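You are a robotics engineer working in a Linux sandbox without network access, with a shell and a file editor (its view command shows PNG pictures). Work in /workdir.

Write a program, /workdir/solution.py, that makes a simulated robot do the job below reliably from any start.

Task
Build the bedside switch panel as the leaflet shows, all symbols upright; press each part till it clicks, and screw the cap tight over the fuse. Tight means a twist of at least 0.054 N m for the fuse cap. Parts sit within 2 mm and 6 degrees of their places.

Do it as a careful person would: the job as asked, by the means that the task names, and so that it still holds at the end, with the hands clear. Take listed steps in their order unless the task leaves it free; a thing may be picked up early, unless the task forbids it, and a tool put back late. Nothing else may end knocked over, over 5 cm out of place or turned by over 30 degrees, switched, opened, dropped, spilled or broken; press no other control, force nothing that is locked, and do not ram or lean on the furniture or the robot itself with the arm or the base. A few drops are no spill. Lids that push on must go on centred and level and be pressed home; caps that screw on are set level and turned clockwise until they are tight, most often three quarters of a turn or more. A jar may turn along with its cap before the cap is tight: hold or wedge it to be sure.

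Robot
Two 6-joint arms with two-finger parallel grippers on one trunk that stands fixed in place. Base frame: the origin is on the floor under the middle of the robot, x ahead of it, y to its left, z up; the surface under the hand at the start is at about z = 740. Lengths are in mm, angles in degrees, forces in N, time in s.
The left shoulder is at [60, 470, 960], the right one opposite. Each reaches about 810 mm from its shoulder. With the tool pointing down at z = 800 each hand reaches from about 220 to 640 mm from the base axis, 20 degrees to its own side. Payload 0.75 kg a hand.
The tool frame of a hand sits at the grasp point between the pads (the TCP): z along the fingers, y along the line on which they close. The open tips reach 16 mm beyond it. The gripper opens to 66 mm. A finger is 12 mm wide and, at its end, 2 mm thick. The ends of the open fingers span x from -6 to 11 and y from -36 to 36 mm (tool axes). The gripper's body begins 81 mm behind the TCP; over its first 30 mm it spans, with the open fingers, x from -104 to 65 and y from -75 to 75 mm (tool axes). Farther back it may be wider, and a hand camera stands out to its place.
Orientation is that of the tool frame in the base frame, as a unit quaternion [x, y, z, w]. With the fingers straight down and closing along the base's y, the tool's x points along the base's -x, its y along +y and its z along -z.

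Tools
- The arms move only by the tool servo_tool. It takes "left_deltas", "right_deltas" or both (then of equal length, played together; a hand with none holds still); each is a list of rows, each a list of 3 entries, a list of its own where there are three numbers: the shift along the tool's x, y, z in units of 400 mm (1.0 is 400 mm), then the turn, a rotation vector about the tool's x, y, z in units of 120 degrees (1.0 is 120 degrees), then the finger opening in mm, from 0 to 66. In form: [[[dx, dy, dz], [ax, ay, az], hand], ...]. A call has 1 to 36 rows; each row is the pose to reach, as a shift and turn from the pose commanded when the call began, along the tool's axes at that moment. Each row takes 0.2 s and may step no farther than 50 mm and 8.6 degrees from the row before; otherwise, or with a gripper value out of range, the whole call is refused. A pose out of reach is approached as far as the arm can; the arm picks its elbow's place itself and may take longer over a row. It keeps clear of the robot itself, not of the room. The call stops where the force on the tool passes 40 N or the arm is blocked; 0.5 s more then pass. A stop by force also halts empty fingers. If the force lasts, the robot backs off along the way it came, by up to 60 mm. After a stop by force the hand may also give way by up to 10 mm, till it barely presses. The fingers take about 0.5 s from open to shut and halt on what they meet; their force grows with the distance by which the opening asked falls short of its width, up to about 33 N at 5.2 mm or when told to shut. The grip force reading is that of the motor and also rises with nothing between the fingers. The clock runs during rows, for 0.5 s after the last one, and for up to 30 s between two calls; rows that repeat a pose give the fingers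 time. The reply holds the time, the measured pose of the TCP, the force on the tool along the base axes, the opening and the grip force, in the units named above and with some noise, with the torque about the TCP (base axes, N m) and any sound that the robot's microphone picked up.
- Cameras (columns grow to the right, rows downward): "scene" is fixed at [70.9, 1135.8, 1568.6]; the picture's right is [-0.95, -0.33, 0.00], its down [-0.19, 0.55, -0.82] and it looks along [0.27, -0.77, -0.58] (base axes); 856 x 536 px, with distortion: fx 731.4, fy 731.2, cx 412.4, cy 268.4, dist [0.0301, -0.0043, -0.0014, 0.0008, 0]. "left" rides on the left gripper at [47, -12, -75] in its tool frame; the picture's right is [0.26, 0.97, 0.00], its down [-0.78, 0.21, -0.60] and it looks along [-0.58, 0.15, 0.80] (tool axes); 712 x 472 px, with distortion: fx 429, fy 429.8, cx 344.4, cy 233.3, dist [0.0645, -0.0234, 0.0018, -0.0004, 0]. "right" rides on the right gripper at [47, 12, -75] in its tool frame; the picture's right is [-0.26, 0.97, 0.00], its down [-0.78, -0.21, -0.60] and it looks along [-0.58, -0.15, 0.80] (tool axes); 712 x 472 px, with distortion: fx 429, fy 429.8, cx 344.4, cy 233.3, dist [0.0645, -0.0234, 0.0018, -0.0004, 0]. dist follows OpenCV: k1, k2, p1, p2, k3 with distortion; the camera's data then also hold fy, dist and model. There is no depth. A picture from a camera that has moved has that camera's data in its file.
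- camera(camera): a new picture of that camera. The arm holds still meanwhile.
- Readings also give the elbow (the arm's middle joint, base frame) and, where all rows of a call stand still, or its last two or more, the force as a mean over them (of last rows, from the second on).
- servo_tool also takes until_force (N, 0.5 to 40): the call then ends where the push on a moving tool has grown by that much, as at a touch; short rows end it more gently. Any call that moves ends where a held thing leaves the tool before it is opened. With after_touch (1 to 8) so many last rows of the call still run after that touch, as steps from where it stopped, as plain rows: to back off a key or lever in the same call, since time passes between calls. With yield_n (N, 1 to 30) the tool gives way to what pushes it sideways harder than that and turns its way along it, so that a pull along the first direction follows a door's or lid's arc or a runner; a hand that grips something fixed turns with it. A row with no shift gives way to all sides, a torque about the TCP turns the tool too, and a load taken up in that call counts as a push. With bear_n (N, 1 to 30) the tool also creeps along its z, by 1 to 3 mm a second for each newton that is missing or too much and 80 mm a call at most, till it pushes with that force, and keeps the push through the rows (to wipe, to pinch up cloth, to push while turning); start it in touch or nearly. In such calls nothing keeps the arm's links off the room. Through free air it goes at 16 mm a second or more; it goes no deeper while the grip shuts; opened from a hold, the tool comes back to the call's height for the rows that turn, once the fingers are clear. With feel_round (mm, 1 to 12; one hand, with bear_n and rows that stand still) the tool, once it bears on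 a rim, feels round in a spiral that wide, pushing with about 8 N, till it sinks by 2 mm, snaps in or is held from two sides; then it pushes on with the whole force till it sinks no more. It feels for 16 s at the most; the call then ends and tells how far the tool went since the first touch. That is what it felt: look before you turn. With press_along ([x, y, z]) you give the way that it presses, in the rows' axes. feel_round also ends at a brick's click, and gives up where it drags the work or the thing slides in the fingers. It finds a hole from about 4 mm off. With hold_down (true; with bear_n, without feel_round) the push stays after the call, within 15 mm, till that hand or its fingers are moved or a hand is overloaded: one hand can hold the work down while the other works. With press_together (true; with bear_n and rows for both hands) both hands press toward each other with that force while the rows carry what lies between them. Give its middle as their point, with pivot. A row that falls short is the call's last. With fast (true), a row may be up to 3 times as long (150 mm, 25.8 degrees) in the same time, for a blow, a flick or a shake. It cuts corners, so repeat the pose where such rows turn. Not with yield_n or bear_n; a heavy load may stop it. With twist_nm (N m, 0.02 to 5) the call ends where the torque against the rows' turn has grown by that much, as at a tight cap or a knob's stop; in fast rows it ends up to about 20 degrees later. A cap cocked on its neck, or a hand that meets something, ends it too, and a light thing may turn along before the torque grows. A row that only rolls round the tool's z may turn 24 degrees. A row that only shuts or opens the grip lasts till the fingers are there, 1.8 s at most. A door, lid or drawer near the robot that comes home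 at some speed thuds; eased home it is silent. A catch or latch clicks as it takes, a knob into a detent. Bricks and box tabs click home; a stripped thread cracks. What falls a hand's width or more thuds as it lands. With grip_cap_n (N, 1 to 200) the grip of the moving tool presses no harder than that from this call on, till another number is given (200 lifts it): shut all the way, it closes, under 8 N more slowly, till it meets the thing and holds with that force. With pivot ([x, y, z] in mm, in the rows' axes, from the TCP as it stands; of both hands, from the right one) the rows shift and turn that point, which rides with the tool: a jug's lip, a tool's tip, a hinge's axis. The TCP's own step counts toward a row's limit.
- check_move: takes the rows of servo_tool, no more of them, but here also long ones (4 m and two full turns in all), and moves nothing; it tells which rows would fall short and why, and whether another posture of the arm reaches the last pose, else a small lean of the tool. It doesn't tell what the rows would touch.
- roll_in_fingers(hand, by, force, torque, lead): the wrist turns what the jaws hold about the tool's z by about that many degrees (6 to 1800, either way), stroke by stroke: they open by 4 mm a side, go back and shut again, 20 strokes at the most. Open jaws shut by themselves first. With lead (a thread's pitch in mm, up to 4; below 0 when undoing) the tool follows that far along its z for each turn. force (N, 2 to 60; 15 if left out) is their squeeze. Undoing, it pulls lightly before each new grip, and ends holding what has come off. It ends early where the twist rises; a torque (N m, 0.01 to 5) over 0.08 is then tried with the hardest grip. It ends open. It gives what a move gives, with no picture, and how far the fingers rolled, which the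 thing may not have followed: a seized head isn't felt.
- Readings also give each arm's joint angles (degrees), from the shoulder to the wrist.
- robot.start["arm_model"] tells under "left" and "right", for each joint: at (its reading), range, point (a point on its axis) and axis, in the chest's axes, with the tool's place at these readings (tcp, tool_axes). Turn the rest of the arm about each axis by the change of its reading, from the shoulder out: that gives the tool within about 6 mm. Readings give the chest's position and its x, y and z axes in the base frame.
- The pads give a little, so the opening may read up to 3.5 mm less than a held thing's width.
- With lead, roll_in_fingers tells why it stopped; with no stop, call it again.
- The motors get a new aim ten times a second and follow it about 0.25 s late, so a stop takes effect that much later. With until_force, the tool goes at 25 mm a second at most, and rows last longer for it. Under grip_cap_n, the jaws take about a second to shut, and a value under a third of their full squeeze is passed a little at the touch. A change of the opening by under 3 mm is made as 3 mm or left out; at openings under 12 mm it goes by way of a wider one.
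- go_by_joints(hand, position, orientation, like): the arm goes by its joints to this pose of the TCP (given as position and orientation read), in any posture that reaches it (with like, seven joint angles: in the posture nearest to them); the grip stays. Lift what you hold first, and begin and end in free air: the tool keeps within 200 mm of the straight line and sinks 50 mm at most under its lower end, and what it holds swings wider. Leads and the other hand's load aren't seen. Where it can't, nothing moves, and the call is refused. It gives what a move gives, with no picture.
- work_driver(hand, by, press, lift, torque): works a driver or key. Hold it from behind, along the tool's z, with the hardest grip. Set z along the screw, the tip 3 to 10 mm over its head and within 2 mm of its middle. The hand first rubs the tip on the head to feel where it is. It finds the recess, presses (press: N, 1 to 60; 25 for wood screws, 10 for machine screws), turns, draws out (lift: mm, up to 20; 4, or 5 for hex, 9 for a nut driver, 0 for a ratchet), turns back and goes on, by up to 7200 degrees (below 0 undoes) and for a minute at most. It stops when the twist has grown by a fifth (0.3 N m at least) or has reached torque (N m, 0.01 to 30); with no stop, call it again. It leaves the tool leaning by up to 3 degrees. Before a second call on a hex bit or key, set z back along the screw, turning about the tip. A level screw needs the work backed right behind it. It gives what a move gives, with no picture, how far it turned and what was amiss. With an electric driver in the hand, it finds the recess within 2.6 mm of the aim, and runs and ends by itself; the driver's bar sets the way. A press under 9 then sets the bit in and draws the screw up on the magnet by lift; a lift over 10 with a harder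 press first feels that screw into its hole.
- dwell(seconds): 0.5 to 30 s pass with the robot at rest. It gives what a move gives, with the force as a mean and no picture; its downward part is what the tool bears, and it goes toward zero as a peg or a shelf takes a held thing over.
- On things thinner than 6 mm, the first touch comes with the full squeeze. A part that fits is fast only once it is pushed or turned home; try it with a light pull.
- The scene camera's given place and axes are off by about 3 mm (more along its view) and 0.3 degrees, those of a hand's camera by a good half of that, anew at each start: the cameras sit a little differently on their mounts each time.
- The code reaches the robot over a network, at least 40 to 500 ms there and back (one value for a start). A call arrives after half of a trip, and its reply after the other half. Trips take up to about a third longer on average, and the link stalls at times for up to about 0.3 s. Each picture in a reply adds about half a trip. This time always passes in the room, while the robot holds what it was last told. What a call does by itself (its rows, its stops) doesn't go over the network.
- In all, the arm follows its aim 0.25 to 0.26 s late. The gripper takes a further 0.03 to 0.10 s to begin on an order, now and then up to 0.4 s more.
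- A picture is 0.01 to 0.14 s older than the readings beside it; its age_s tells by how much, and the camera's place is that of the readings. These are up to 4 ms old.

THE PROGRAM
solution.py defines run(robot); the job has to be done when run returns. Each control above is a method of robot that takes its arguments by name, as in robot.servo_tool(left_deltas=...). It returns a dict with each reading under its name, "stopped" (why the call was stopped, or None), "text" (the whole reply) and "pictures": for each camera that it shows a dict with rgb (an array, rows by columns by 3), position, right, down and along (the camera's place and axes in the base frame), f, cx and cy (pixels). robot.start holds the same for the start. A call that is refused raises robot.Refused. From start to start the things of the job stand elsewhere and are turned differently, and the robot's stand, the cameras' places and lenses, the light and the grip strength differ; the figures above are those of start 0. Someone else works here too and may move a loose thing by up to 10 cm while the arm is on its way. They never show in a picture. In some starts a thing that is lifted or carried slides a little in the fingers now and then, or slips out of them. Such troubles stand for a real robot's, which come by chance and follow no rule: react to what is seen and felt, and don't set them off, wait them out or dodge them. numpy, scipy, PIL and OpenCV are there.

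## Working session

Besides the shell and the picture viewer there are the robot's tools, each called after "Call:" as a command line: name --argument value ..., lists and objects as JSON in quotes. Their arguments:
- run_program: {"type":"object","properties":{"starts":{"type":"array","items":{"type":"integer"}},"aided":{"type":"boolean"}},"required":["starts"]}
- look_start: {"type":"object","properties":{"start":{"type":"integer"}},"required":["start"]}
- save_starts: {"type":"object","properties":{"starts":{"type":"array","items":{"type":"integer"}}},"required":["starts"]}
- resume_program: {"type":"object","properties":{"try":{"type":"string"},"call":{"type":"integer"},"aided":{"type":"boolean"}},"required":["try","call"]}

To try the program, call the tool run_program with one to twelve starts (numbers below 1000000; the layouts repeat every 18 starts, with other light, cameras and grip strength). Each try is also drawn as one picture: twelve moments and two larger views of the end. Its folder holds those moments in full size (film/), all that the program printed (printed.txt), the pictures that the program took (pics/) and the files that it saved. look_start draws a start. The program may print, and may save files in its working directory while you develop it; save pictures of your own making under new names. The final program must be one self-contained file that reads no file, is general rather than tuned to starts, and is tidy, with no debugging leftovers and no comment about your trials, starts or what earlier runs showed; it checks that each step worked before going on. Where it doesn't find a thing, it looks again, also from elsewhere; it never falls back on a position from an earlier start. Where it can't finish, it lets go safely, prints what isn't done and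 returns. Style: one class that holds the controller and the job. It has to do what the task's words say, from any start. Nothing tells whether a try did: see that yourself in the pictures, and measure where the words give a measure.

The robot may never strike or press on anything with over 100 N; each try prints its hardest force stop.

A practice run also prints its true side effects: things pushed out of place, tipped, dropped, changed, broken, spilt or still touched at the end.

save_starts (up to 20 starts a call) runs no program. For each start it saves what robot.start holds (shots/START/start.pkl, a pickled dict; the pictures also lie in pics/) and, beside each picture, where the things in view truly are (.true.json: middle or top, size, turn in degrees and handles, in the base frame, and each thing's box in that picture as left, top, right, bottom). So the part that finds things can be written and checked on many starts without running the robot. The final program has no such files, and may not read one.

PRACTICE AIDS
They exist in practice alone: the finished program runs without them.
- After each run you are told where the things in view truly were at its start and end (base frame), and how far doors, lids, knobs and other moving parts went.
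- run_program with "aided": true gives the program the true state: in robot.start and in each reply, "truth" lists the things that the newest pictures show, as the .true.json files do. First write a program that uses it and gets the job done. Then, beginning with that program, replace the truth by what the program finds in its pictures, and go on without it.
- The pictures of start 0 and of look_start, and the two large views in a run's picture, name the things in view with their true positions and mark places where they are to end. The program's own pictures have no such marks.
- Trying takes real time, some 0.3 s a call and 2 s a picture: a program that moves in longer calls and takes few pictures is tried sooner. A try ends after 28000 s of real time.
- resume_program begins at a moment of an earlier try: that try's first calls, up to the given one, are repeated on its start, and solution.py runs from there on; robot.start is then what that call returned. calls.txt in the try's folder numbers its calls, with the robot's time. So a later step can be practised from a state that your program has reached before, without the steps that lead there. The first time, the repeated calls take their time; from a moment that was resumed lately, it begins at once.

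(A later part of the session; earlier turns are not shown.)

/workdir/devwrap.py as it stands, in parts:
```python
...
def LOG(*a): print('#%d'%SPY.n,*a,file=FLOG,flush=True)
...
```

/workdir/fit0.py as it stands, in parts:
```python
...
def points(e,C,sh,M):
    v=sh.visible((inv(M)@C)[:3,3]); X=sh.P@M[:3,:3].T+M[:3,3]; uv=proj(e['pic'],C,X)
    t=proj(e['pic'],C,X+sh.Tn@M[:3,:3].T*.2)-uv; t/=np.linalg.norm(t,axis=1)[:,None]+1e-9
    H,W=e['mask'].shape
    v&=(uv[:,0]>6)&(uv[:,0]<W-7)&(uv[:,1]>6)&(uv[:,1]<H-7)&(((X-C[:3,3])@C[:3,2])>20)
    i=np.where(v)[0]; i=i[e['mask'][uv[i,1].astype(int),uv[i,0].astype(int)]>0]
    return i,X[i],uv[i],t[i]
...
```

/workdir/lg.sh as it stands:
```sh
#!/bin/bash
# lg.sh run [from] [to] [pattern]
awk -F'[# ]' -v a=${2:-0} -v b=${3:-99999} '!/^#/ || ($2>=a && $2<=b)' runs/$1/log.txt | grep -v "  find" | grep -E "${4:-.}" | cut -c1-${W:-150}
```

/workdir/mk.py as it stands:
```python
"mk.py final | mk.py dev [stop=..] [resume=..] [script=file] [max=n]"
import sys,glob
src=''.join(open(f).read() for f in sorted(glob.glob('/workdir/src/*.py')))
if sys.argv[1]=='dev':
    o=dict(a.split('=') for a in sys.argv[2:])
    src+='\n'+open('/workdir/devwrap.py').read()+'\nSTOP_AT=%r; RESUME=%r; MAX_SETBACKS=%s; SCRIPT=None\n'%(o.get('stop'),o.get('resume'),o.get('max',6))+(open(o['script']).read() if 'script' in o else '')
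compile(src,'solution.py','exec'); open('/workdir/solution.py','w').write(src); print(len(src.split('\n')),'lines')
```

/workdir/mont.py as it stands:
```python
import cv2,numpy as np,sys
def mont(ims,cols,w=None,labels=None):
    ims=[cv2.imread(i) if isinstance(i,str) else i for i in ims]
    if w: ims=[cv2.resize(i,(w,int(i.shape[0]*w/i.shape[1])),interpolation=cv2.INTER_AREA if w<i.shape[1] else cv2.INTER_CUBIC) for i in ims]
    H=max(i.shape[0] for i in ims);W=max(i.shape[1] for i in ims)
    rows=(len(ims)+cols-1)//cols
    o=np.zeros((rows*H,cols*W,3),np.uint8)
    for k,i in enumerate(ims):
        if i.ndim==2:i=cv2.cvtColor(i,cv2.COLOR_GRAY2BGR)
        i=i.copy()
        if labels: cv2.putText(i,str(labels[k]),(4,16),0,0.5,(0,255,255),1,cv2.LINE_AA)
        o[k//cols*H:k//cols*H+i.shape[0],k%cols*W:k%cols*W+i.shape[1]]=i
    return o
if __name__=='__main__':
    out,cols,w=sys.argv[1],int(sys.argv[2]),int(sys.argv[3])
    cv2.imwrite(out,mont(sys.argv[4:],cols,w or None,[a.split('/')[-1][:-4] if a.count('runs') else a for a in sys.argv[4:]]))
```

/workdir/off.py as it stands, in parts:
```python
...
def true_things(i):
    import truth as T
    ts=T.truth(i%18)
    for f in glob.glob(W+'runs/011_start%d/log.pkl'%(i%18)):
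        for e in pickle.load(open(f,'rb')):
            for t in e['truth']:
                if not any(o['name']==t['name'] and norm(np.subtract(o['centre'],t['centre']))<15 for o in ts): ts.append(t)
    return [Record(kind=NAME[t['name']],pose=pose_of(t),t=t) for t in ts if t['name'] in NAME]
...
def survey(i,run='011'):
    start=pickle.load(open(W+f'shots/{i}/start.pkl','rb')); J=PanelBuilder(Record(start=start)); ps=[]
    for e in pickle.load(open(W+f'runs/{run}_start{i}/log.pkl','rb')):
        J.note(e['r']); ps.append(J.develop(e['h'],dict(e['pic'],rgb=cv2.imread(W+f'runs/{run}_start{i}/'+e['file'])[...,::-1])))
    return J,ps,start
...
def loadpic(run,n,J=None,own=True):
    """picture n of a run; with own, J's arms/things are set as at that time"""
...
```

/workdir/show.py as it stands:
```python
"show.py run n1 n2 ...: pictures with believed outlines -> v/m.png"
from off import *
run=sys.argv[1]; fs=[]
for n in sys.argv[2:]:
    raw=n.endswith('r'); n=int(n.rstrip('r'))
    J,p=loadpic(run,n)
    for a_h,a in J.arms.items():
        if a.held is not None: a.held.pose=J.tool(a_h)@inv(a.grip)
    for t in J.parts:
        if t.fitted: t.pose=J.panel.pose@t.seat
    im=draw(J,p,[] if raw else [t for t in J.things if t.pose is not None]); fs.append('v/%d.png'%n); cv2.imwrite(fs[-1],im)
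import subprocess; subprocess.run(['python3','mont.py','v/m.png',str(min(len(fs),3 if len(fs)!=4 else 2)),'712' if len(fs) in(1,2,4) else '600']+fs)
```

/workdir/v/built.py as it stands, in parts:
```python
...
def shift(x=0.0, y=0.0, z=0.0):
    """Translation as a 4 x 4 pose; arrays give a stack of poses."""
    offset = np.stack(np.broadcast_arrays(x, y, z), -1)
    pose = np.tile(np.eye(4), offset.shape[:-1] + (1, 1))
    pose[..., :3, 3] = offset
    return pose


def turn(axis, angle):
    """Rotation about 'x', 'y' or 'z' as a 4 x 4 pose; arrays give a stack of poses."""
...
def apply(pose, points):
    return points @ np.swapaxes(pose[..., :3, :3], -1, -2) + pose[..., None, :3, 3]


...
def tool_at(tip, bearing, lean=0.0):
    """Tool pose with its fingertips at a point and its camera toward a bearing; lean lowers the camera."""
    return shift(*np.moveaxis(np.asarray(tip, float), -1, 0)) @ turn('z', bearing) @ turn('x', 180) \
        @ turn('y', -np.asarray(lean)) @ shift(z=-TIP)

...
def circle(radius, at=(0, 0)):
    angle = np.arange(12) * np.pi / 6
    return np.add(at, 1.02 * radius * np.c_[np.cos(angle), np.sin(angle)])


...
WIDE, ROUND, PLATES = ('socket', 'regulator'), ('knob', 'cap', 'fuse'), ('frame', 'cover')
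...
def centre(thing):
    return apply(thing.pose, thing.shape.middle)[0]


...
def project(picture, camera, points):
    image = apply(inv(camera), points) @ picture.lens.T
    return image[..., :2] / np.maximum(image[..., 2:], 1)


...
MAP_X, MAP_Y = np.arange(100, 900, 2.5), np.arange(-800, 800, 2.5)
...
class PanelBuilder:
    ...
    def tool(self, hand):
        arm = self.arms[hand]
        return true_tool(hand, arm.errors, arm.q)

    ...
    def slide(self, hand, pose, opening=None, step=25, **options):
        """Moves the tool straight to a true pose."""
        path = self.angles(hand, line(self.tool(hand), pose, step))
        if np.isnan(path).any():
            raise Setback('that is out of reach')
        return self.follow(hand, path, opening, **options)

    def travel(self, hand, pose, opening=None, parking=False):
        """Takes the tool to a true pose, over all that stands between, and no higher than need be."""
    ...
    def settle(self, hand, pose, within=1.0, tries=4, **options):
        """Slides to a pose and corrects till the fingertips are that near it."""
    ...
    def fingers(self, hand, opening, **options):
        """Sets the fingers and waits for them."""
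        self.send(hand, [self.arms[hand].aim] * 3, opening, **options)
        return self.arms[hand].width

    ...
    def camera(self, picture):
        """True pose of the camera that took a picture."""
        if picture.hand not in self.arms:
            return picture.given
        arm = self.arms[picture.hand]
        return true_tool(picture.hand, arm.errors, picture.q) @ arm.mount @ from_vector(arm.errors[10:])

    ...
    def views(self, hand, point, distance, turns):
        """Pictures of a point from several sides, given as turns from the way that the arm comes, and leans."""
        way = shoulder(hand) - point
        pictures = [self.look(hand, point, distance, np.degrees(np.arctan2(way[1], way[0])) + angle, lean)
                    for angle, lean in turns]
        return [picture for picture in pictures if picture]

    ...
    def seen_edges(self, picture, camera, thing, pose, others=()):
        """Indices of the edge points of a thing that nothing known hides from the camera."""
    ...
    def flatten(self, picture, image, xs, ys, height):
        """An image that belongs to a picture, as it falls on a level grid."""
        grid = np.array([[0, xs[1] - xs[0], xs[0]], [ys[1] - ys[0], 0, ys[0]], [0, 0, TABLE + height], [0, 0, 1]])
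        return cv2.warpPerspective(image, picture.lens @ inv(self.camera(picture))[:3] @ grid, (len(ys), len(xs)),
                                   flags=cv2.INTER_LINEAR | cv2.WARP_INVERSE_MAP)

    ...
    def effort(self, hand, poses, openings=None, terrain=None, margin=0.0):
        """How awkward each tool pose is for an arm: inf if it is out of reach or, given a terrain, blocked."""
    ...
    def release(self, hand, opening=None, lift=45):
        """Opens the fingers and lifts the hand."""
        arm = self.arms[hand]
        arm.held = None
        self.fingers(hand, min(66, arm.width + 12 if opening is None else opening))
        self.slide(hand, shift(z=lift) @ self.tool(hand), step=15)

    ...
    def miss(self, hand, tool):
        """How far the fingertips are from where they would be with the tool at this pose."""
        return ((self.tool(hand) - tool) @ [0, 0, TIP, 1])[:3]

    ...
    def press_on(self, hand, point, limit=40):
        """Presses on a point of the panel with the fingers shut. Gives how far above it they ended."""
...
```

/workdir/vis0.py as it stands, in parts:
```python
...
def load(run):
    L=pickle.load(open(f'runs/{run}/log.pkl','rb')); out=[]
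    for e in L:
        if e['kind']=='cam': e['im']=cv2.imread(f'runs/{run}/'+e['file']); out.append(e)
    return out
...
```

View /workdir/v/m.png

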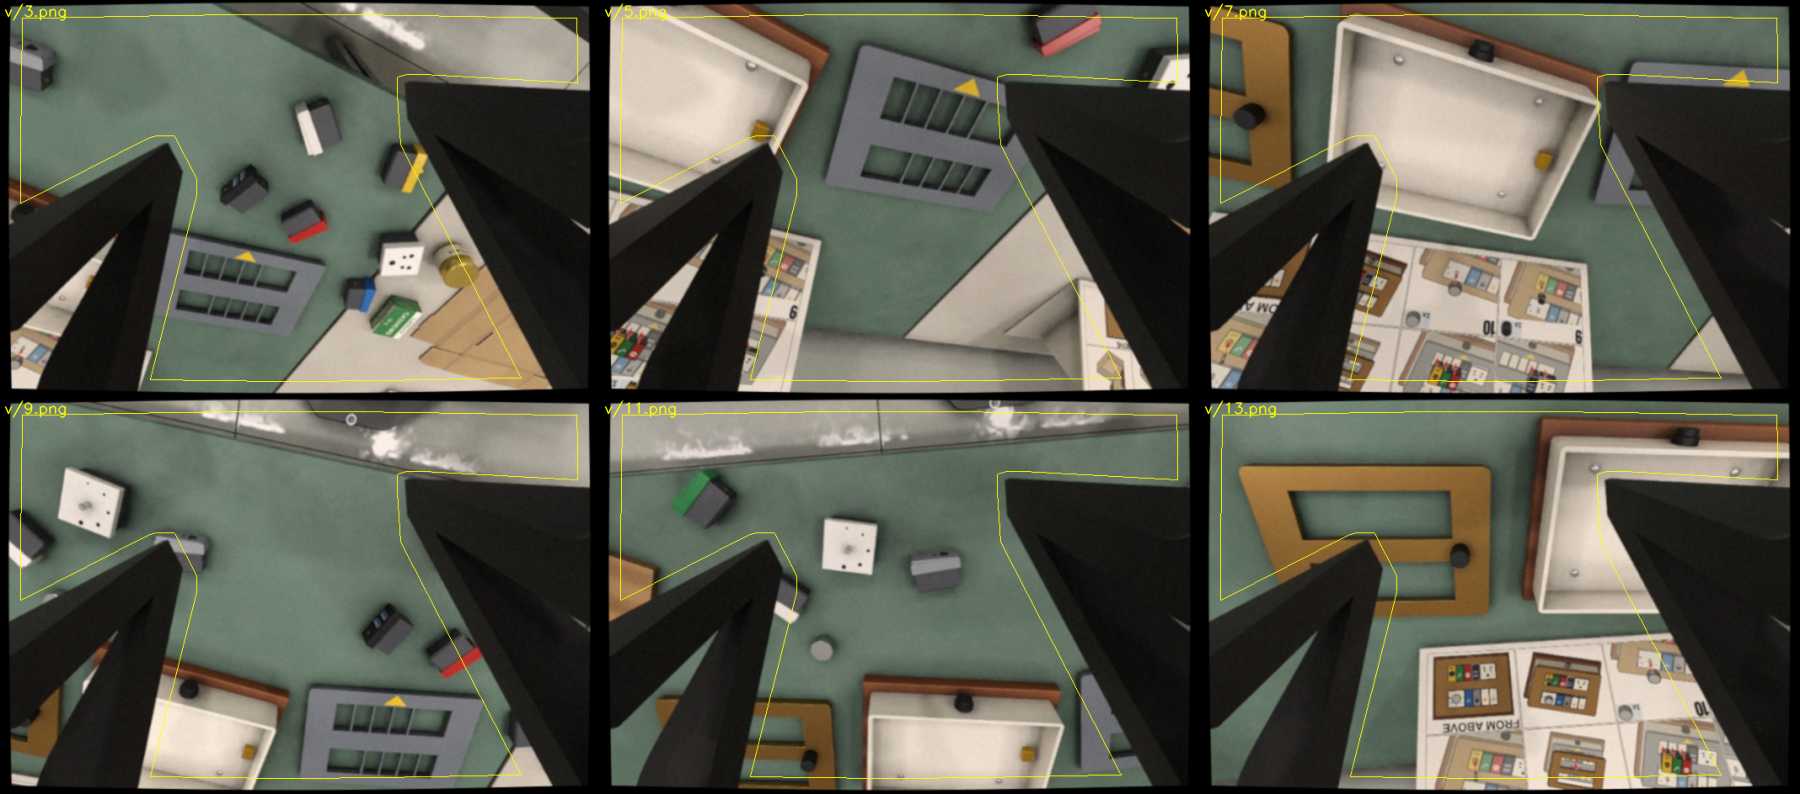

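```bash
cd /workdir && cat > t.py <<'E'
from off import *
for i in range(18):
    J,ps,st=survey(i); m=np.zeros((len(MAP_X),len(MAP_Y))); s=m+1e-3
    for p in ps:
        m+=J.flatten(p,p.likes('mat')*p.mask,MAP_X,MAP_Y,0); s+=J.flatten(p,p.mask,MAP_X,MAP_Y,0)
    r=(MAP_X>280)&(MAP_X<680); f=(m[r]>0.4*s[r]).mean(0); ys=MAP_Y[f>0.3]; xs=MAP_X[((m>0.4*s)[:,(MAP_Y>-300)&(MAP_Y<100)]).mean(1)>0.3]
    T=true_things(i); print(i,'mat y',ys.min(),ys.max(),'x',xs.min(),xs.max(),[(t.kind,t.t['centre'][:2],t.t['tilt']) for t in T if t.t['centre'][1]>ys.max()-(35 if t.kind not in PLATES else 100)])
E
python3 t.py
```

```text
0 mat y -605.0 520.0 x 287.5 897.5 []
1 mat y -567.5 630.0 x 290.0 897.5 []
2 mat y -725.0 350.0 x 272.5 747.5 []
3 mat y -702.5 412.5 x 272.5 732.5 [('light', [346.0, 385.0], 86)]
4 mat y -717.5 397.5 x 245.0 710.0 [('light', [453.0, 381.0], 86)]
5 mat y -687.5 380.0 x 270.0 745.0 []
6 mat y -732.5 352.5 x 235.0 687.5 [('cooling', [314.0, 328.0], 86)]
7 mat y -752.5 317.5 x 277.5 727.5 []
8 mat y -672.5 502.5 x 275.0 897.5 []Traceback (most recent call last):
  File "/workdir/t.py", line 3, in <module>
    J,ps,st=survey(i); m=np.zeros((len(MAP_X),len(MAP_Y))); s=m+1e-3
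            ~~~~~~^^^
  File "/workdir/off.py", line 39, in survey
    for e in pickle.load(open(W+f'runs/{run}_start{i}/log.pkl','rb')):
                         ~~~~^^^^^^^^^^^^^^^^^^^^^^^^^^^^^^^^^^^^^^^
FileNotFoundError: [Errno 2] No such file or directory: '/workdir/runs/011_start9/log.pkl'
```

```bash
cd /workdir && W=165 ./lg.sh 046_start4 628 724 'plan|observe|SETB|hold' | head -30;  W=140 ./lg.sh 046_start4 862 940 | grep -v "push [29].0\|push 16\|push 23" | head -60
```

```text
#628 !! SETBACK <run_path>.Setback: there is no way to take it
#634   observe cap True 0.73/237 [322.0 -365.9 8.8] y90.6 t90.0  moved 0.8 0.8 | true cap d=[-2.9 1.6 0.8] y178 t88 z735.0
#634   plan cap right lean 49 q [-14.0 32.0 137.0 64.0 51.0 -163.0] -> [430.0 -290.0 0.0] y-80.0 t0.0 5.7s
#634   plan cap right lean 49 q [-14.0 32.0 137.0 64.0 51.0 -163.0] -> [430.0 -290.0 0.0] y-80.0 t0.0 5.6s
#636   observe cap True 0.69/59 [321.3 -368.9 8.8] y90.4 t90.0  moved 3.0 0.2 | true cap d=[-3.6 -1.4 0.8] y178 t88 z735.0
#636   plan cap right lean 0 q [20.0 16.0 138.0 -2.0 24.0 112.0] -> [461.6 -295.6 8.8] y80.0 t90.0 5.6s
#642   observe cap True 0.55/237 [321.9 -366.1 8.8] y90.1 t90.0  moved 2.8 0.3 | true cap d=[-3.0 1.4 0.8] y178 t88 z735.0
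#642   plan cap right lean 49 q [-14.0 32.0 137.0 65.0 51.0 -163.0] -> [430.0 -290.0 0.0] y-80.0 t0.0 5.1s
#644   observe cap True 0.72/59 [321.3 -368.3 8.8] y90.1 t90.0  moved 2.3 0.1 | true cap d=[-3.6 -0.8 0.8] y178 t88 z735.0
#644   plan cap right lean 0 q [20.0 16.0 138.0 -2.0 24.0 112.0] -> [461.6 -295.6 8.8] y80.0 t90.0 6.0s
#650   observe cap True 0.51/235 [322.1 -365.9 8.8] y88.8 t90.0 known moved 2.6 1.4 | true cap d=[-3.1 1.6 0.8] y178 t88 z735.0
#650   plan cap right lean 49 q [-15.0 31.0 138.0 66.0 50.0 -164.0] -> [430.0 -290.0 0.0] y-80.0 t0.0 5.5s
#652   observe cap True 0.81/57 [321.3 -368.6 8.8] y89.8 t90.0 known moved 2.8 1.1 | true cap d=[-3.7 -1.1 0.8] y178 t88 z735.0
#652   plan cap right lean 0 q [20.0 16.0 138.0 -2.0 24.0 112.0] -> [461.6 -295.6 8.8] y80.0 t90.0 5.8s
#654   observe cap True 0.69/78 [321.9 -365.7 8.8] y89.8 t90.0 known moved 2.9 0.0 | true cap d=[-3.1 1.8 0.8] y178 t88 z735.0
#654   plan cap right lean 49 q [-14.0 32.0 137.0 65.0 50.0 -164.0] -> [430.0 -290.0 0.0] y-80.0 t0.0 5.5s
#656   observe cap True 0.74/59 [321.6 -368.5 8.8] y89.5 t90.0 known moved 2.8 0.3 | true cap d=[-3.5 -1.0 0.8] y178 t88 z735.0
#656   plan cap right lean 0 q [20.0 16.0 138.0 -2.0 24.0 113.0] -> [461.6 -295.6 8.8] y80.0 t90.0 6.1s
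#658   observe cap True 0.67/78 [321.7 -365.6 8.8] y89.9 t90.0 known moved 2.9 0.4 | true cap d=[-3.3 1.9 0.8] y178 t88 z735.0
#658   plan cap right lean 49 q [-14.0 32.0 137.0 65.0 50.0 -163.0] -> [430.0 -290.0 0.0] y-80.0 t0.0 6.1s
#658 !! SETBACK <run_path>.Setback: it could not be made out
#658   plan cap right lean 49 q [-14.0 32.0 137.0 65.0 50.0 -163.0] -> [430.0 -290.0 0.0] y-80.0 t0.0 6.0s
#660   observe cap True 0.77/62 [321.3 -368.8 8.8] y89.4 t90.0 known moved 3.2 0.5 | true cap d=[-3.8 -1.3 0.8] y178 t88 z735.0
#660   plan cap right lean 0 q [20.0 16.0 138.0 -2.0 24.0 113.0] -> [461.6 -295.6 8.8] y80.0 t90.0 5.7s
#662   observe cap True 0.58/78 [322.0 -365.6 8.8] y89.7 t90.0 known moved 3.3 0.3 | true cap d=[-3.0 1.9 0.8] y178 t88 z735.0
#662   plan cap right lean 49 q [-14.0 32.0 137.0 65.0 50.0 -164.0] -> [430.0 -290.0 0.0] y-80.0 t0.0 6.0s
#664   observe cap True 0.73/57 [321.4 -368.7 8.8] y89.7 t90.0 known moved 3.2 0.1 | true cap d=[-3.6 -1.2 0.8] y178 t88 z735.0
#664   plan cap right lean 0 q [20.0 16.0 138.0 -2.0 24.0 112.0] -> [461.6 -295.6 8.8] y80.0 t90.0 5.1s
#666   observe cap True 0.66/78 [321.9 -365.8 8.8] y89.6 t90.0 known moved 3.0 0.1 | true cap d=[-3.2 1.7 0.8] y178 t88 z735.0
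#666   plan cap right lean 49 q [-14.0 32.0 137.0 65.0 50.0 -164.0] -> [430.0 -290.0 0.0] y-80.0 t0.0 5.3s
#862    press_on [56.2 -35.0 87.3] gap -0.7 False
#862 ==== knob real 1933 sim 1781
#862   plan knob right lean 0 q [38.0 31.0 108.0 -2.0 39.0 135.0] -> None 0.1s
#864   observe knob True 0.62/92 [381.0 -225.8 0.0] y5.1 t0.0 known moved 0.2 110.7 | true knob d=[-3.0 3.2 0.5] y-178 t0 z740.0
#864   plan knob right lean 0 q [38.0 31.0 108.0 -2.0 39.0 114.0] -> None 0.1s
#867 ==== insert knob real 1942 sim 1795
#869   hold knob w 21.8 0.72/63 [1.0 -0.3 0.1 0.4 -2.3 -1.6] | true knob d=[-4.8 2.9 -0.8] y-167 t0 z832.0
#869   aim 0.74/207 panel moved [0.5 0.6 -0.4 0.0 0.0 -0.4]
#870     slide push 0.0 miss [-0.4 -1.0 -0.1] F [-6.9 -8.8 0.4] w 21.8
#871     slide push 0.0 miss [0.9 0.3 0.4] F [-3.5 -4.8 -0.8] w 21.8
#872     slide push 0.0 miss [0.9 0.4 0.4] F [5.6 7.4 -0.7] w 21.8
#873     slide push 0.0 miss [1.2 1.0 4.6] F [0.5 0.6 14.3] w 21.8
#874     wiggle 4 miss [1.3 1.3 4.6] F [-0.1 1.5 17.4]
#875     wiggle 4 miss [1.3 1.3 4.5] F [0.7 0.7 18.6]
#877   hold knob w 21.8 0.70/63 [0.1 0.2 0.3 0.3 -0.4 -1.1] | true knob d=[-4.5 3.0 -0.7] y-166 t2 z831.0
#877   aim 0.75/202 panel moved [0.2 0.1 -0.6 0.1 -0.1 0.0]
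#878     slide push 0.0 miss [0.7 2.5 2.1] F [-5.6 -7.2 0.1] w 21.8
#879     slide push 0.0 miss [-2.0 -1.4 -2.5] F [2.1 3.9 5.2] w 21.8
#880     slide push 0.0 miss [-0.1 -1.3 -0.9] F [-0.1 0.0 -4.9] w 21.8
#881     slide push 0.0 miss [0.6 -0.3 5.1] F [-1.7 -2.6 10.5] w 21.8
#882     wiggle 4 miss [1.2 0.6 5.1] F [1.2 1.0 17.1]
#883     wiggle 4 miss [1.4 0.8 5.1] F [-1.9 -3.5 15.1]
#885   hold knob w 21.8 0.77/63 [0.1 0.2 -0.6 -0.1 -0.1 -0.2] | true knob d=[-5.0 3.4 -0.1] y-166 t2 z832.0
#885   aim 0.75/204 panel moved [-0.3 0.1 -0.6 0.1 -0.0 0.0]
#886     slide push 0.0 miss [1.5 0.8 1.4] F [0.2 1.8 3.0] w 21.8
#887     slide push 0.0 miss [0.6 -0.3 0.1] F [-1.5 -1.9 1.2] w 21.8
#888     slide push 0.0 miss [-0.6 -1.0 0.0] F [-5.1 -7.4 0.2] w 21.8
#889     slide push 0.0 miss [0.6 0.5 4.3] F [0.1 -0.2 14.1] w 21.8
#890     wiggle 4 miss [0.9 1.0 4.3] F [-3.7 -5.1 14.6]
#891     wiggle 4 miss [0.9 1.0 4.2] F [0.2 0.4 18.1]
#893   hold knob w 21.8 0.69/63 [-0.0 -0.1 0.2 0.5 -0.5 0.0] | true knob d=[-4.7 3.0 -0.1] y-165 t2 z830.0
#893   aim 0.72/197 panel moved [0.3 -0.2 -0.8 0.1 -0.0 0.1]
#894     slide push 0.0 miss [0.7 0.4 0.6] F [-6.9 -8.2 -0.3] w 21.8
#895     slide push 0.0 miss [0.3 0.2 0.7] F [-5.1 -8.3 0.3] w 21.8
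#896     slide push 0.0 miss [0.4 0.2 0.3] F [-2.3 -3.5 1.8] w 21.8
#897     slide push 0.0 miss [-0.6 1.8 1.4] F [1.6 2.0 2.5] w 21.8
#898     slide push 0.0 miss [-0.4 1.0 0.6] F [0.4 -0.5 3.0] w 21.8
#913     heard: snap
#913     slide push 30.0 miss [0.2 -0.6 -0.4] F [1.5 0.1 36.5] w 0.0
#914     heard: pop
#915    press_on [45.0 35.0 83.6] gap -0.4 False
#923     slide push 30.0 miss [-0.1 -0.5 -0.3] F [-0.5 -1.7 30.7] w 0.0
#924    STOPPED stopped in row 1 (right hand): the force on the tool passed its limit at 45 N (the readings are from after the stop); the co
#924     slide push 37.0 miss [-0.8 -0.4 0.1] F [0.5 2.3 1.1] w 0.0
#926    press_on [45.0 35.0 83.6] gap 0.1 False
#935     slide push 30.0 miss [0.4 -1.0 -0.2] F [-4.5 -5.9 33.5] w 0.0
#936    STOPPED stopped in row 1 (right hand): the force on the tool passed its limit at 41 N (the readings are from after the stop); the co
#936     slide push 37.0 miss [0.3 -0.8 0.3] F [2.1 3.6 4.8] w 0.0
#938    press_on [45.0 35.0 83.6] gap 0.3 False
#938 !! SETBACK <run_path>.Setback: it does not click
#938 ==== take knob real 2078 sim 1898
#938   plan knob right lean 12 q [57.0 43.0 70.0 -12.0 72.0 127.0] -> None 0.1s
#940   observe knob False 0.70/91 [370.4 -70.8 68.6] y176.1 t0.0 known moved 0.0 0.0 | true knob d=[-4.6 1.2 0.1] y-166 t0 z809.0
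```

```bash
cd /workdir && W=140 ./lg.sh 046_start7 642 707 | grep -v "push [29].0\|push 16\|push 23" | head -70; python3 show.py 046_start7 651 659 $(ls runs/046_start7/d | grep png | awk -F. '$1>690 && $1<712 {printf "%d ", $1}')
```

```text
#642    press_on [0.0 0.0 63.2] gap 0.1 True
#642 ==== fuse real 1101 sim 1013
#642   plan fuse right lean 0 q [9.0 25.0 115.0 -1.0 43.0 18.0] -> None 0.1s
#644   observe block True 0.95/40 [393.6 -425.6 0.0] y-71.4 t0.0  moved 1.7 0.1 | true fuse d=[-24.4 -14.6 -11.0] y-72 t0 z744.0
#644   observe fuse True 0.95/40 [435.2 -411.5 4.0] y-71.4 t0.0  moved 1.4 63.2 | true fuse d=[17.2 -0.5 0.5] y-72 t0 z744.0
#644   plan fuse right lean 0 q [9.0 25.0 115.0 -1.0 43.0 27.0] -> None 0.1s
#649 ==== insert fuse real 1108 sim 1022
#651   hold fuse w 3.6 0.27/45 [-3.8 -1.2 0.7 -2.4 3.1 0.1] | true fuse d=[12.2 1.1 0.7] y-33 t0 z828.0
#651   aim 0.74/256 panel moved [-0.8 0.9 1.3 0.0 0.0 0.1]
#652     slide push 0.0 miss [0.8 -0.2 0.0] F [-6.0 -5.5 0.4] w 3.6
#653     slide push 0.0 miss [0.1 0.1 -1.0] F [6.5 6.8 -2.0] w 3.6
#654     slide push 0.0 miss [0.4 0.1 0.2] F [4.3 5.1 -3.4] w 3.6
#655     slide push 0.0 miss [0.3 -0.4 3.9] F [0.6 1.8 13.9] w 3.6
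#656     wiggle 4 miss [1.8 0.6 4.0] F [1.5 1.2 17.7]
#657     wiggle 4 miss [2.0 1.0 3.9] F [-1.6 -3.3 14.2]
#659   hold fuse w 3.8 0.60/35 [0.0 -0.1 -0.4 -0.6 -1.4 0.1] | true fuse d=[12.0 0.1 -1.4] y-28 t6 z831.0
#659   aim 0.75/312 panel moved [-0.1 -0.2 2.0 -0.1 0.0 -0.0]
#660     slide push 0.0 miss [1.6 1.5 0.0] F [1.3 0.3 2.8] w 3.8
#661     slide push 0.0 miss [0.4 0.1 -0.4] F [3.4 2.9 -0.4] w 3.8
#662     slide push 0.0 miss [1.1 0.2 2.4] F [-1.0 -1.7 13.2] w 3.8
#663     slide push 0.0 miss [3.6 1.6 8.9] F [0.3 -1.4 18.1] w 3.8
#664     wiggle 4 miss [4.4 1.4 8.6] F [0.6 -0.7 20.5]
#665     wiggle 4 miss [4.2 1.3 8.5] F [2.0 0.4 21.5]
#667   hold fuse w 3.8 0.83/38 [-1.0 0.2 -0.1 -0.6 -0.1 -0.1] | true fuse d=[12.8 0.5 -1.8] y-27 t14 z828.0
#667   aim 0.74/213 panel moved [0.2 -0.6 0.8 -0.0 -0.1 0.3]
#668     slide push 0.0 miss [-0.0 -0.5 -0.8] F [1.7 -0.1 2.4] w 3.8
#669     slide push 0.0 miss [-0.6 -1.2 -1.0] F [-5.8 -5.7 0.2] w 3.8
#670     slide push 0.0 miss [-0.3 -0.3 0.4] F [-3.9 -4.1 -0.6] w 3.8
#671     slide push 0.0 miss [0.0 1.4 2.0] F [-0.4 -0.8 7.2] w 3.8
#672     slide push 0.0 miss [2.4 1.8 3.7] F [0.2 -1.8 8.8] w 3.8
#673     wiggle 4 miss [2.4 1.6 3.7] F [-1.1 -1.8 13.1]
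#674     wiggle 4 miss [2.4 1.7 3.6] F [-0.8 -1.2 14.1]
#676   hold fuse w 3.8 0.77/41 [-0.2 -0.2 -0.2 0.0 -0.5 0.3] | true fuse d=[12.3 1.1 -1.5] y-23 t17 z828.0
#676   aim 0.74/248 panel moved [0.0 0.1 0.9 -0.0 0.0 -0.2]
#677     slide push 0.0 miss [-0.4 -0.1 0.6] F [1.1 0.8 2.2] w 3.8
#678     slide push 0.0 miss [0.2 0.2 0.9] F [-0.6 -0.4 5.9] w 3.8
#679     slide push 0.0 miss [0.6 0.3 3.1] F [-0.4 -0.9 14.7] w 3.8
#680     wiggle 4 miss [0.6 0.3 3.1] F [-2.7 -3.7 17.1]
#681     wiggle 4 miss [0.5 0.4 3.1] F [-3.3 -7.2 16.7]
#683   hold fuse w 3.8 0.84/42 [-0.5 0.2 0.1 -0.1 1.3 -0.0] | true fuse d=[12.8 0.2 -2.1] y-23 t17 z828.0
#683   aim 0.75/247 panel moved [0.2 -0.1 1.3 -0.0 -0.0 0.0]
#684     slide push 0.0 miss [0.5 -0.3 0.5] F [-5.0 -6.1 0.9] w 3.8
#685     slide push 0.0 miss [-0.3 0.3 0.3] F [2.6 2.1 -0.7] w 3.8
#686     slide push 0.0 miss [1.6 -0.5 2.0] F [0.1 0.6 2.6] w 3.8
#687     slide push 0.0 miss [3.3 0.6 7.8] F [-0.3 -1.3 12.5] w 3.8
#688     wiggle 4 miss [2.6 1.9 3.0] F [-2.1 -3.6 10.6]
#689     wiggle 4 miss [2.5 1.9 3.0] F [3.3 2.7 7.6]
#691   hold fuse w 3.8 0.79/37 [0.2 -0.4 0.4 -1.4 2.1 -0.0] | true fuse d=[14.4 0.6 -1.8] y-25 t24 z832.0
#691   aim 0.73/213 panel moved [-0.4 -0.1 0.9 0.0 0.1 0.1]
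#692     slide push 0.0 miss [0.7 0.8 -0.4] F [0.2 -0.1 2.0] w 3.8
#693     slide push 0.0 miss [-0.4 0.5 1.4] F [1.0 -0.4 -0.9] w 3.8
#694     slide push 0.0 miss [0.2 1.2 0.7] F [2.5 2.7 1.8] w 3.8
#695     slide push 0.0 miss [0.3 0.9 1.1] F [3.3 3.6 10.4] w 3.8
#696     slide push 0.0 miss [2.0 1.8 7.3] F [-1.1 -3.0 12.8] w 3.8
#697     wiggle 4 miss [4.0 2.5 5.1] F [0.0 -2.2 13.3]
#698     wiggle 4 miss [3.7 2.3 5.2] F [4.4 2.9 15.3]
#700   hold fuse w 3.8 0.81/38 [-0.5 -0.3 -0.6 -2.1 -2.8 -0.5] | true fuse d=[14.8 0.9 -4.7] y-32 t41 z831.0
#700   aim 0.78/306 panel moved [0.1 -0.1 1.2 -0.1 0.1 -0.1]
#701     slide push 0.0 miss [0.3 1.1 1.3] F [6.2 6.4 -3.3] w 3.8
#702     slide push 0.0 miss [0.8 0.6 0.9] F [-1.7 0.5 2.0] w 3.8
#703     slide push 0.0 miss [0.8 -0.3 0.2] F [1.3 1.6 1.6] w 3.8
#704     slide push 0.0 miss [0.0 -1.4 -1.8] F [0.5 1.2 3.0] w 3.8
#705     slide push 0.0 miss [-0.6 -0.7 0.1] F [-0.2 -2.0 7.7] w 3.8
#707 ==== cap real 1231 sim 1122
#707   plan cap right lean 0 q [26.0 58.0 53.0 -1.0 73.0 145.0] -> [419.8 -328.2 8.8] y-60.0 t90.0 5.3s
```

```bash
cd /workdir && cat > crop.py <<'E'
"crop.py run n.. : zoom round the held/nearest part with believed outline -> v/m.png"
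from off import *
run=sys.argv[1]; kind=sys.argv[2]; R=int(sys.argv[3]); ims=[]
for n in sys.argv[4:]:
    raw=n.endswith('r'); n=int(n.rstrip('r')); J,p=loadpic(run,n)
    for h,a in J.arms.items():
        if a.held is not None: a.held.pose=J.tool(h)@inv(a.grip)
    t=[t for t in J.things if t.kind==kind][0]; s=400/(2*R)
    pose=t.pose if t.pose is not None else J.panel.pose@t.seat
    c=project(p,J.camera(p),apply(pose,t.shape.middle))[0]
    M=np.float32([[s,0,200-s*c[0]],[0,s,200-s*c[1]]]); im=cv2.warpAffine(p.rgb[...,::-1],M,(400,400),flags=cv2.INTER_CUBIC)
    if not raw:
        i=J.seen_edges(p,J.camera(p),t,pose,[])
        for u in project(p,J.camera(p),apply(pose,t.shape.points[i])): cv2.circle(im,tuple(np.round((u-c)*s+200).astype(int)),1,(255,0,255),-1)
    cv2.putText(im,str(n),(4,16),0,.6,(0,255,255),1); ims.append(im)
while len(ims)%4 and len(ims)>4: ims.append(ims[0]*0)
cv2.imwrite('v/m.png',np.vstack([np.hstack(ims[i:i+4]) for i in range(0,len(ims),4)]))
E
python3 crop.py 046_start7 fuse 60 644 651 659 667 676 683 691 700
```

```text
(no output)
```

View /workdir/v/m.png

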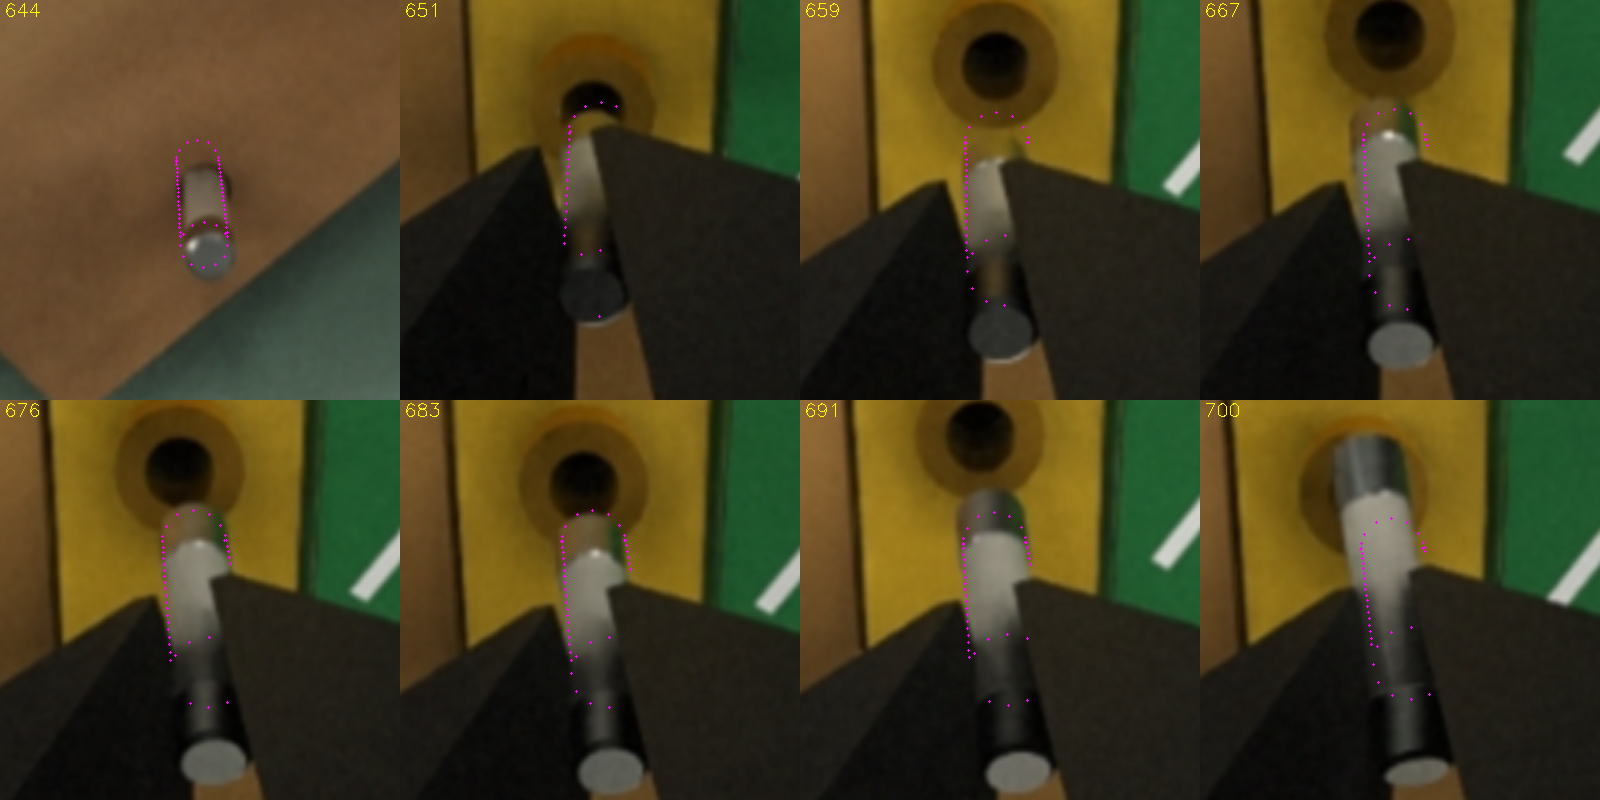

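```bash
cd /workdir && grep -H "hold fuse" runs/04[56]*/log.txt | cut -c6-140; for r in 045_start0 045_start10 045_start3 045_start8 046_start4; do n=$(grep "hold fuse" runs/$r/log.txt | head -1 | cut -d' ' -f1 | tr -d '#'); python3 crop.py $r fuse 60 $n; cp v/m.png v/f_$r.png; done; python3 -c "
import cv2,glob,numpy as np
cv2.imwrite('v/m.png',np.hstack([cv2.imread(f)[:,60:340] for f in sorted(glob.glob('v/f_04*.png'))]))"
```

```text
045_start0/log.txt:#584   hold fuse w 3.7 0.66/33 [-0.1 0.6 0.2 -1.0 0.6 0.7] | true fuse d=[-4.7 -1.2 0.4] y-80 t0 z826.0
045_start10/log.txt:#626   hold fuse w 3.7 0.74/33 [2.1 -0.1 0.3 -0.4 -1.5 -0.0] | true fuse d=[-0.1 3.2 -0.3] y-112 t0 z828.0
045_start3/log.txt:#590   hold fuse w 3.8 0.69/27 [0.9 0.4 0.3 -1.4 0.2 0.3] | true fuse d=[6.2 -4.5 1.5] y-89 t0 z822.0
045_start8/log.txt:#613   hold fuse w 3.8 0.81/34 [-0.3 1.2 0.6 0.5 -0.1 0.6] | true fuse d=[5.9 4.1 -0.2] y-97 t1 z828.0
046_start4/log.txt:#620   hold fuse w 3.7 0.67/31 [-1.9 -1.4 -0.4 -3.7 2.3 -0.7] | true fuse d=[-3.7 1.6 -1.0] y-159 t1 z827.0
046_start7/log.txt:#651   hold fuse w 3.6 0.27/45 [-3.8 -1.2 0.7 -2.4 3.1 0.1] | true fuse d=[12.2 1.1 0.7] y-33 t0 z828.0
046_start7/log.txt:#659   hold fuse w 3.8 0.60/35 [0.0 -0.1 -0.4 -0.6 -1.4 0.1] | true fuse d=[12.0 0.1 -1.4] y-28 t6 z831.0
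046_start7/log.txt:#667   hold fuse w 3.8 0.83/38 [-1.0 0.2 -0.1 -0.6 -0.1 -0.1] | true fuse d=[12.8 0.5 -1.8] y-27 t14 z828.0
046_start7/log.txt:#676   hold fuse w 3.8 0.77/41 [-0.2 -0.2 -0.2 0.0 -0.5 0.3] | true fuse d=[12.3 1.1 -1.5] y-23 t17 z828.0
046_start7/log.txt:#683   hold fuse w 3.8 0.84/42 [-0.5 0.2 0.1 -0.1 1.3 -0.0] | true fuse d=[12.8 0.2 -2.1] y-23 t17 z828.0
046_start7/log.txt:#691   hold fuse w 3.8 0.79/37 [0.2 -0.4 0.4 -1.4 2.1 -0.0] | true fuse d=[14.4 0.6 -1.8] y-25 t24 z832.0
046_start7/log.txt:#700   hold fuse w 3.8 0.81/38 [-0.5 -0.3 -0.6 -2.1 -2.8 -0.5] | true fuse d=[14.8 0.9 -4.7] y-32 t41 z831.0
```

View /workdir/v/m.png

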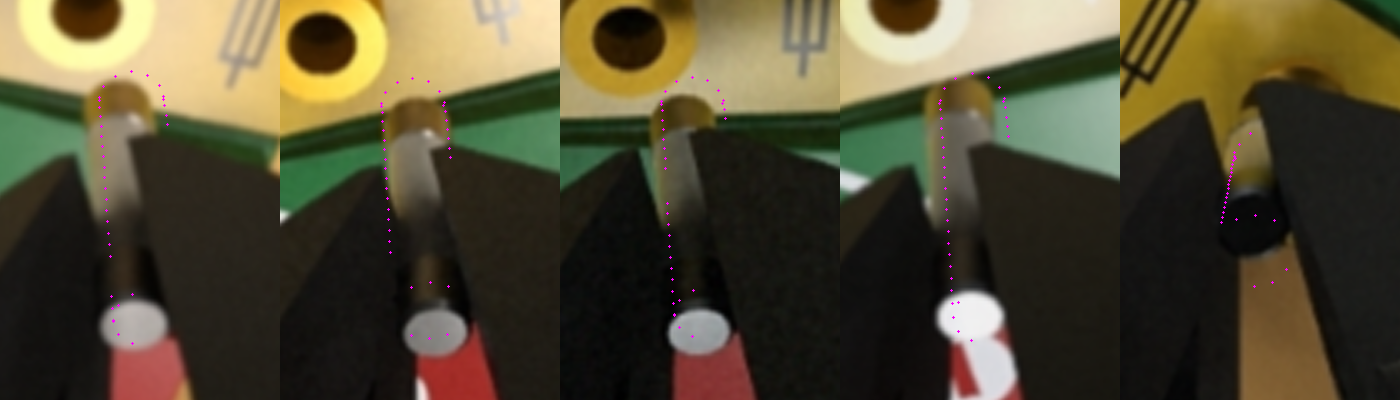

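```bash
cd /workdir && cat > s1.py <<'E'
def pull(J,h,t,seat,grip):
    a=J.arms[h]; tool=J.seen@seat@grip
    J.travel(h,shift(z=30)@tool,56); J.settle(h,shift(z=10)@tool,1,3); J.settle(h,tool,1,3,step=5); LOG('grip',J.fingers(h,0))
    tool=J.tool(h)
    for f in (3,6,9,13,17,22):
        J.slide(h,shift(z=4)@tool,push=f*Z,step=4); m=J.miss(h,tool)
        if m[2]>3: break
    J.slide(h,tool,push=0,step=4); J.release(h,56)
def SCRIPT(J):
    t=J.parts[2]; h='right'; P=apply(t.seat,np.array([0,0,33.1]))[0]
    def look(): J.views(h,centre(J.panel),260,[(0,-10)]); LOG('truth',[(x['name'],x['centre'],x['foot_top_z']) for x in SPY.truth if 'light' in x['name'] or 'frame' in x['name']])
    look()
    for k in range(2): J.clicked=False; J.press_on(h,P,33)
    look()
    g=shift(z=26)@tool_at(-2*Z,0); g=min((g,g@turn('z',180)),key=lambda g:J.effort(h,(J.seen@t.seat@g)[None])[0])
    pull(J,h,t,t.seat,g); look()
    for k in range(2): J.clicked=False; J.press_on(h,P,33)
    look()
E
python3 mk.py dev resume=045_start3/ck_306.pkl script=s1.py
```

```text
1831 lines
```

Call:
resume_program --try "045_start3" --call 306 --aided true

```text
start 3: the program ran to its end; ended at 569 s after 25 calls; force stops 0; side effects: none; picture: runs/047_start3/film.png
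truly, at the start (base frame, mm): switch panel base middle [598.0, -30.0, 766.0], turned -92.0 degrees; grid frame middle [639.0, 262.0, 745.0], turned -177.0 degrees; light switch middle [346.0, 385.0, 751.0], turned -80.0 degrees; light switch middle [319.0, -226.0, 751.0], turned -57.0 degrees; lamp switch middle [464.0, -30.0, 751.0], turned 165.0 degrees; cooling switch middle [343.0, 53.0, 751.0], turned 83.0 degrees; fan regulator middle [395.0, -163.0, 761.0], turned 38.0 degrees; socket module middle [337.0, 135.0, 755.0], turned -174.0 degrees; charger module middle [404.0, -8.0, 751.0], turned 10.0 degrees; privacy switch middle [419.0, 321.0, 751.0], turned 176.0 degrees; housekeeping switch middle [437.0, 66.0, 751.0], turned -8.0 degrees; fuse holder middle [351.0, 226.0, 751.0], turned -65.0 degrees; fuse cap middle [326.0, -128.0, 749.0], turned 143.0 degrees; cover plate middle [570.0, -273.0, 745.0], turned 82.0 degrees; regulator knob middle [605.0, -220.0, 752.0], turned -159.0 degrees; fuse block middle [386.0, -339.0, 745.0], turned -75.0 degrees
truly, at the end (base frame, mm): switch panel base middle [376.0, 23.0, 766.0], turned -90.0 degrees; grid frame middle [376.0, 23.0, 793.0], turned -90.0 degrees; light switch middle [411.0, 79.0, 795.0], turned -90.0 degrees; light switch middle [411.0, 56.0, 795.0], turned -90.0 degrees; lamp switch middle [322.0, -286.0, 751.0], turned 121.0 degrees; cooling switch middle [427.0, -238.0, 758.0], turned -80.0 degrees; fan regulator middle [395.0, -163.0, 761.0], turned 38.0 degrees; socket module middle [452.0, 209.0, 756.0], turned 1.0 degrees; charger module middle [351.0, 305.0, 756.0], turned 109.0 degrees; privacy switch middle [419.0, 321.0, 751.0], turned 176.0 degrees; housekeeping switch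 middle [392.0, 179.0, 758.0], turned -140.0 degrees; fuse holder middle [351.0, 226.0, 751.0], turned -65.0 degrees; cover plate middle [570.0, -273.0, 745.0], turned 82.0 degrees; pickle pot middle [424.0, 468.0, 759.0], turned -88.0 degrees; breakfast box inner wall middle [489.0, 551.0, 741.0], turned to -0.0 degrees (shut 90.0, open 0.0); breakfast box wall top middle [489.0, 579.0, 741.0], turned to -0.0 degrees (shut 90.0, open 0.0)
truly, parts that move: breakfast box inner wall turns from 90 (shut) to 0 (open) degrees: -0 at the start, -0 to -0 on the way, -0 at the end; breakfast box wall top turns from 90 (shut) to 0 (open) degrees: -0 at the start, -0 to -0 on the way, -0 at the end
CRASH
```

```bash
cd /workdir && W=200 ./lg.sh 047_start3 | head -40; python3 - <<'E'
import pickle
for r,n in (('045_start3',327),('045_start3',352),('045_start3',374)):
    try: e=pickle.load(open(f'/workdir/runs/{r}/d/{n:04d}.pkl','rb'))
    except Exception as x: print(x); continue
    print(n,[(t['name'],t['centre'],t['foot_top_z']) for t in e['truth'] if t['centre'][2]>780])
E
```

```text
#308 truth [('grid frame', [376.0, 23.0, 793.0], [787.0, 798.0]), ('light switch', [411.0, 79.0, 795.0], [777.0, 812.0]), ('light switch', [412.0, 57.0, 796.0], [778.0, 813.0])]
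#312     slide push 2.0 miss [0.2 0.8 2.5] F [-1.0 -1.8 6.9] w 0.0
#313     slide push 2.0 miss [1.5 0.8 5.8] F [-6.1 -8.1 -1.8] w 0.0
#314     slide push 9.0 miss [1.6 -0.3 2.0] F [8.2 11.5 7.9] w 0.0
#315     heard: snap
#315     slide push 16.0 miss [1.4 -0.3 1.3] F [-0.9 -1.1 20.7] w 0.0
#317    press_on [-33.8 35.0 69.7] gap 1.3 True
#321     slide push 2.0 miss [-0.9 -0.4 1.0] F [4.4 5.2 12.1] w 0.0
#322     slide push 2.0 miss [-0.6 -0.1 1.3] F [7.7 12.8 -0.3] w 0.0
#323     slide push 9.0 miss [-0.7 -0.3 1.0] F [0.9 1.9 15.7] w 0.0
#324     slide push 16.0 miss [-0.7 -0.5 1.1] F [6.9 10.1 13.5] w 0.0
#325     slide push 23.0 miss [-0.6 -0.2 0.9] F [-12.4 -18.5 28.4] w 0.0
#326     slide push 30.0 miss [-0.6 -0.3 0.9] F [3.0 4.2 28.6] w 0.0
#327     slide push 37.0 miss [-0.7 -0.4 1.0] F [-3.6 -5.0 33.9] w 0.0
#329    press_on [-33.8 35.0 69.7] gap 1.0 False
#331 truth [('grid frame', [376.0, 23.0, 793.0], [787.0, 798.0]), ('light switch', [411.0, 79.0, 795.0], [777.0, 812.0]), ('light switch', [411.0, 56.0, 795.0], [777.0, 812.0])]
#331 CRASH Traceback (most recent call last):
  File "solution.py", line 1805, in run
    if SCRIPT: SCRIPT(J)
               ~~~~~~^^^
  File "solution.py", line 1828, in SCRIPT
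    pull(J,h,t,t.seat,g); look()
    ~~~~^^^^^^^^^^^^^^^^
  File "solution.py", line 1815, in pull
    J.travel(h,shift(z=30)@tool,56); J.settle(h,shift(z=10)@tool,1,3); J.settle(h,tool,1,3,step=5); LOG('grip',J.fingers(h,0))
    ~~~~~~~~^^^^^^^^^^^^^^^^^^^^^^^
  File "solution.py", line 678, in travel
    raise Setback('there is no free way')
<run_path>.Setback: there is no free way
#331 ==== end real 25 sim 569
#331 cpu 2 rss 141
#331 ==== end real 25 sim 569
327 [('grid frame', [376.0, 23.0, 793.0], [787.0, 798.0]), ('light switch', [411.0, 79.0, 795.0], [777.0, 812.0]), ('light switch', [412.0, 57.0, 796.0], [778.0, 813.0]), ('lamp switch', [412.0, 35.0, 836.0], [819.0, 854.0])]
352 [('grid frame', [376.0, 21.0, 793.0], [787.0, 798.0]), ('light switch', [410.0, 77.0, 795.0], [777.0, 812.0]), ('light switch', [410.0, 55.0, 796.0], [778.0, 813.0]), ('lamp switch', [411.0, 32.0, 796.0], [778.0, 813.0]), ('cooling switch', [407.0, 14.0, 840.0], [823.0, 858.0])]
374 [('grid frame', [376.0, 21.0, 793.0], [787.0, 798.0]), ('light switch', [410.0, 77.0, 795.0], [777.0, 812.0]), ('light switch', [410.0, 55.0, 796.0], [778.0, 813.0]), ('lamp switch', [411.0, 32.0, 796.0], [778.0, 813.0]), ('cooling switch', [411.0, 10.0, 795.0], [777.0, 812.0]), ('fan regulator', [411.0, -22.0, 841.0], [819.0, 862.0])]
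```

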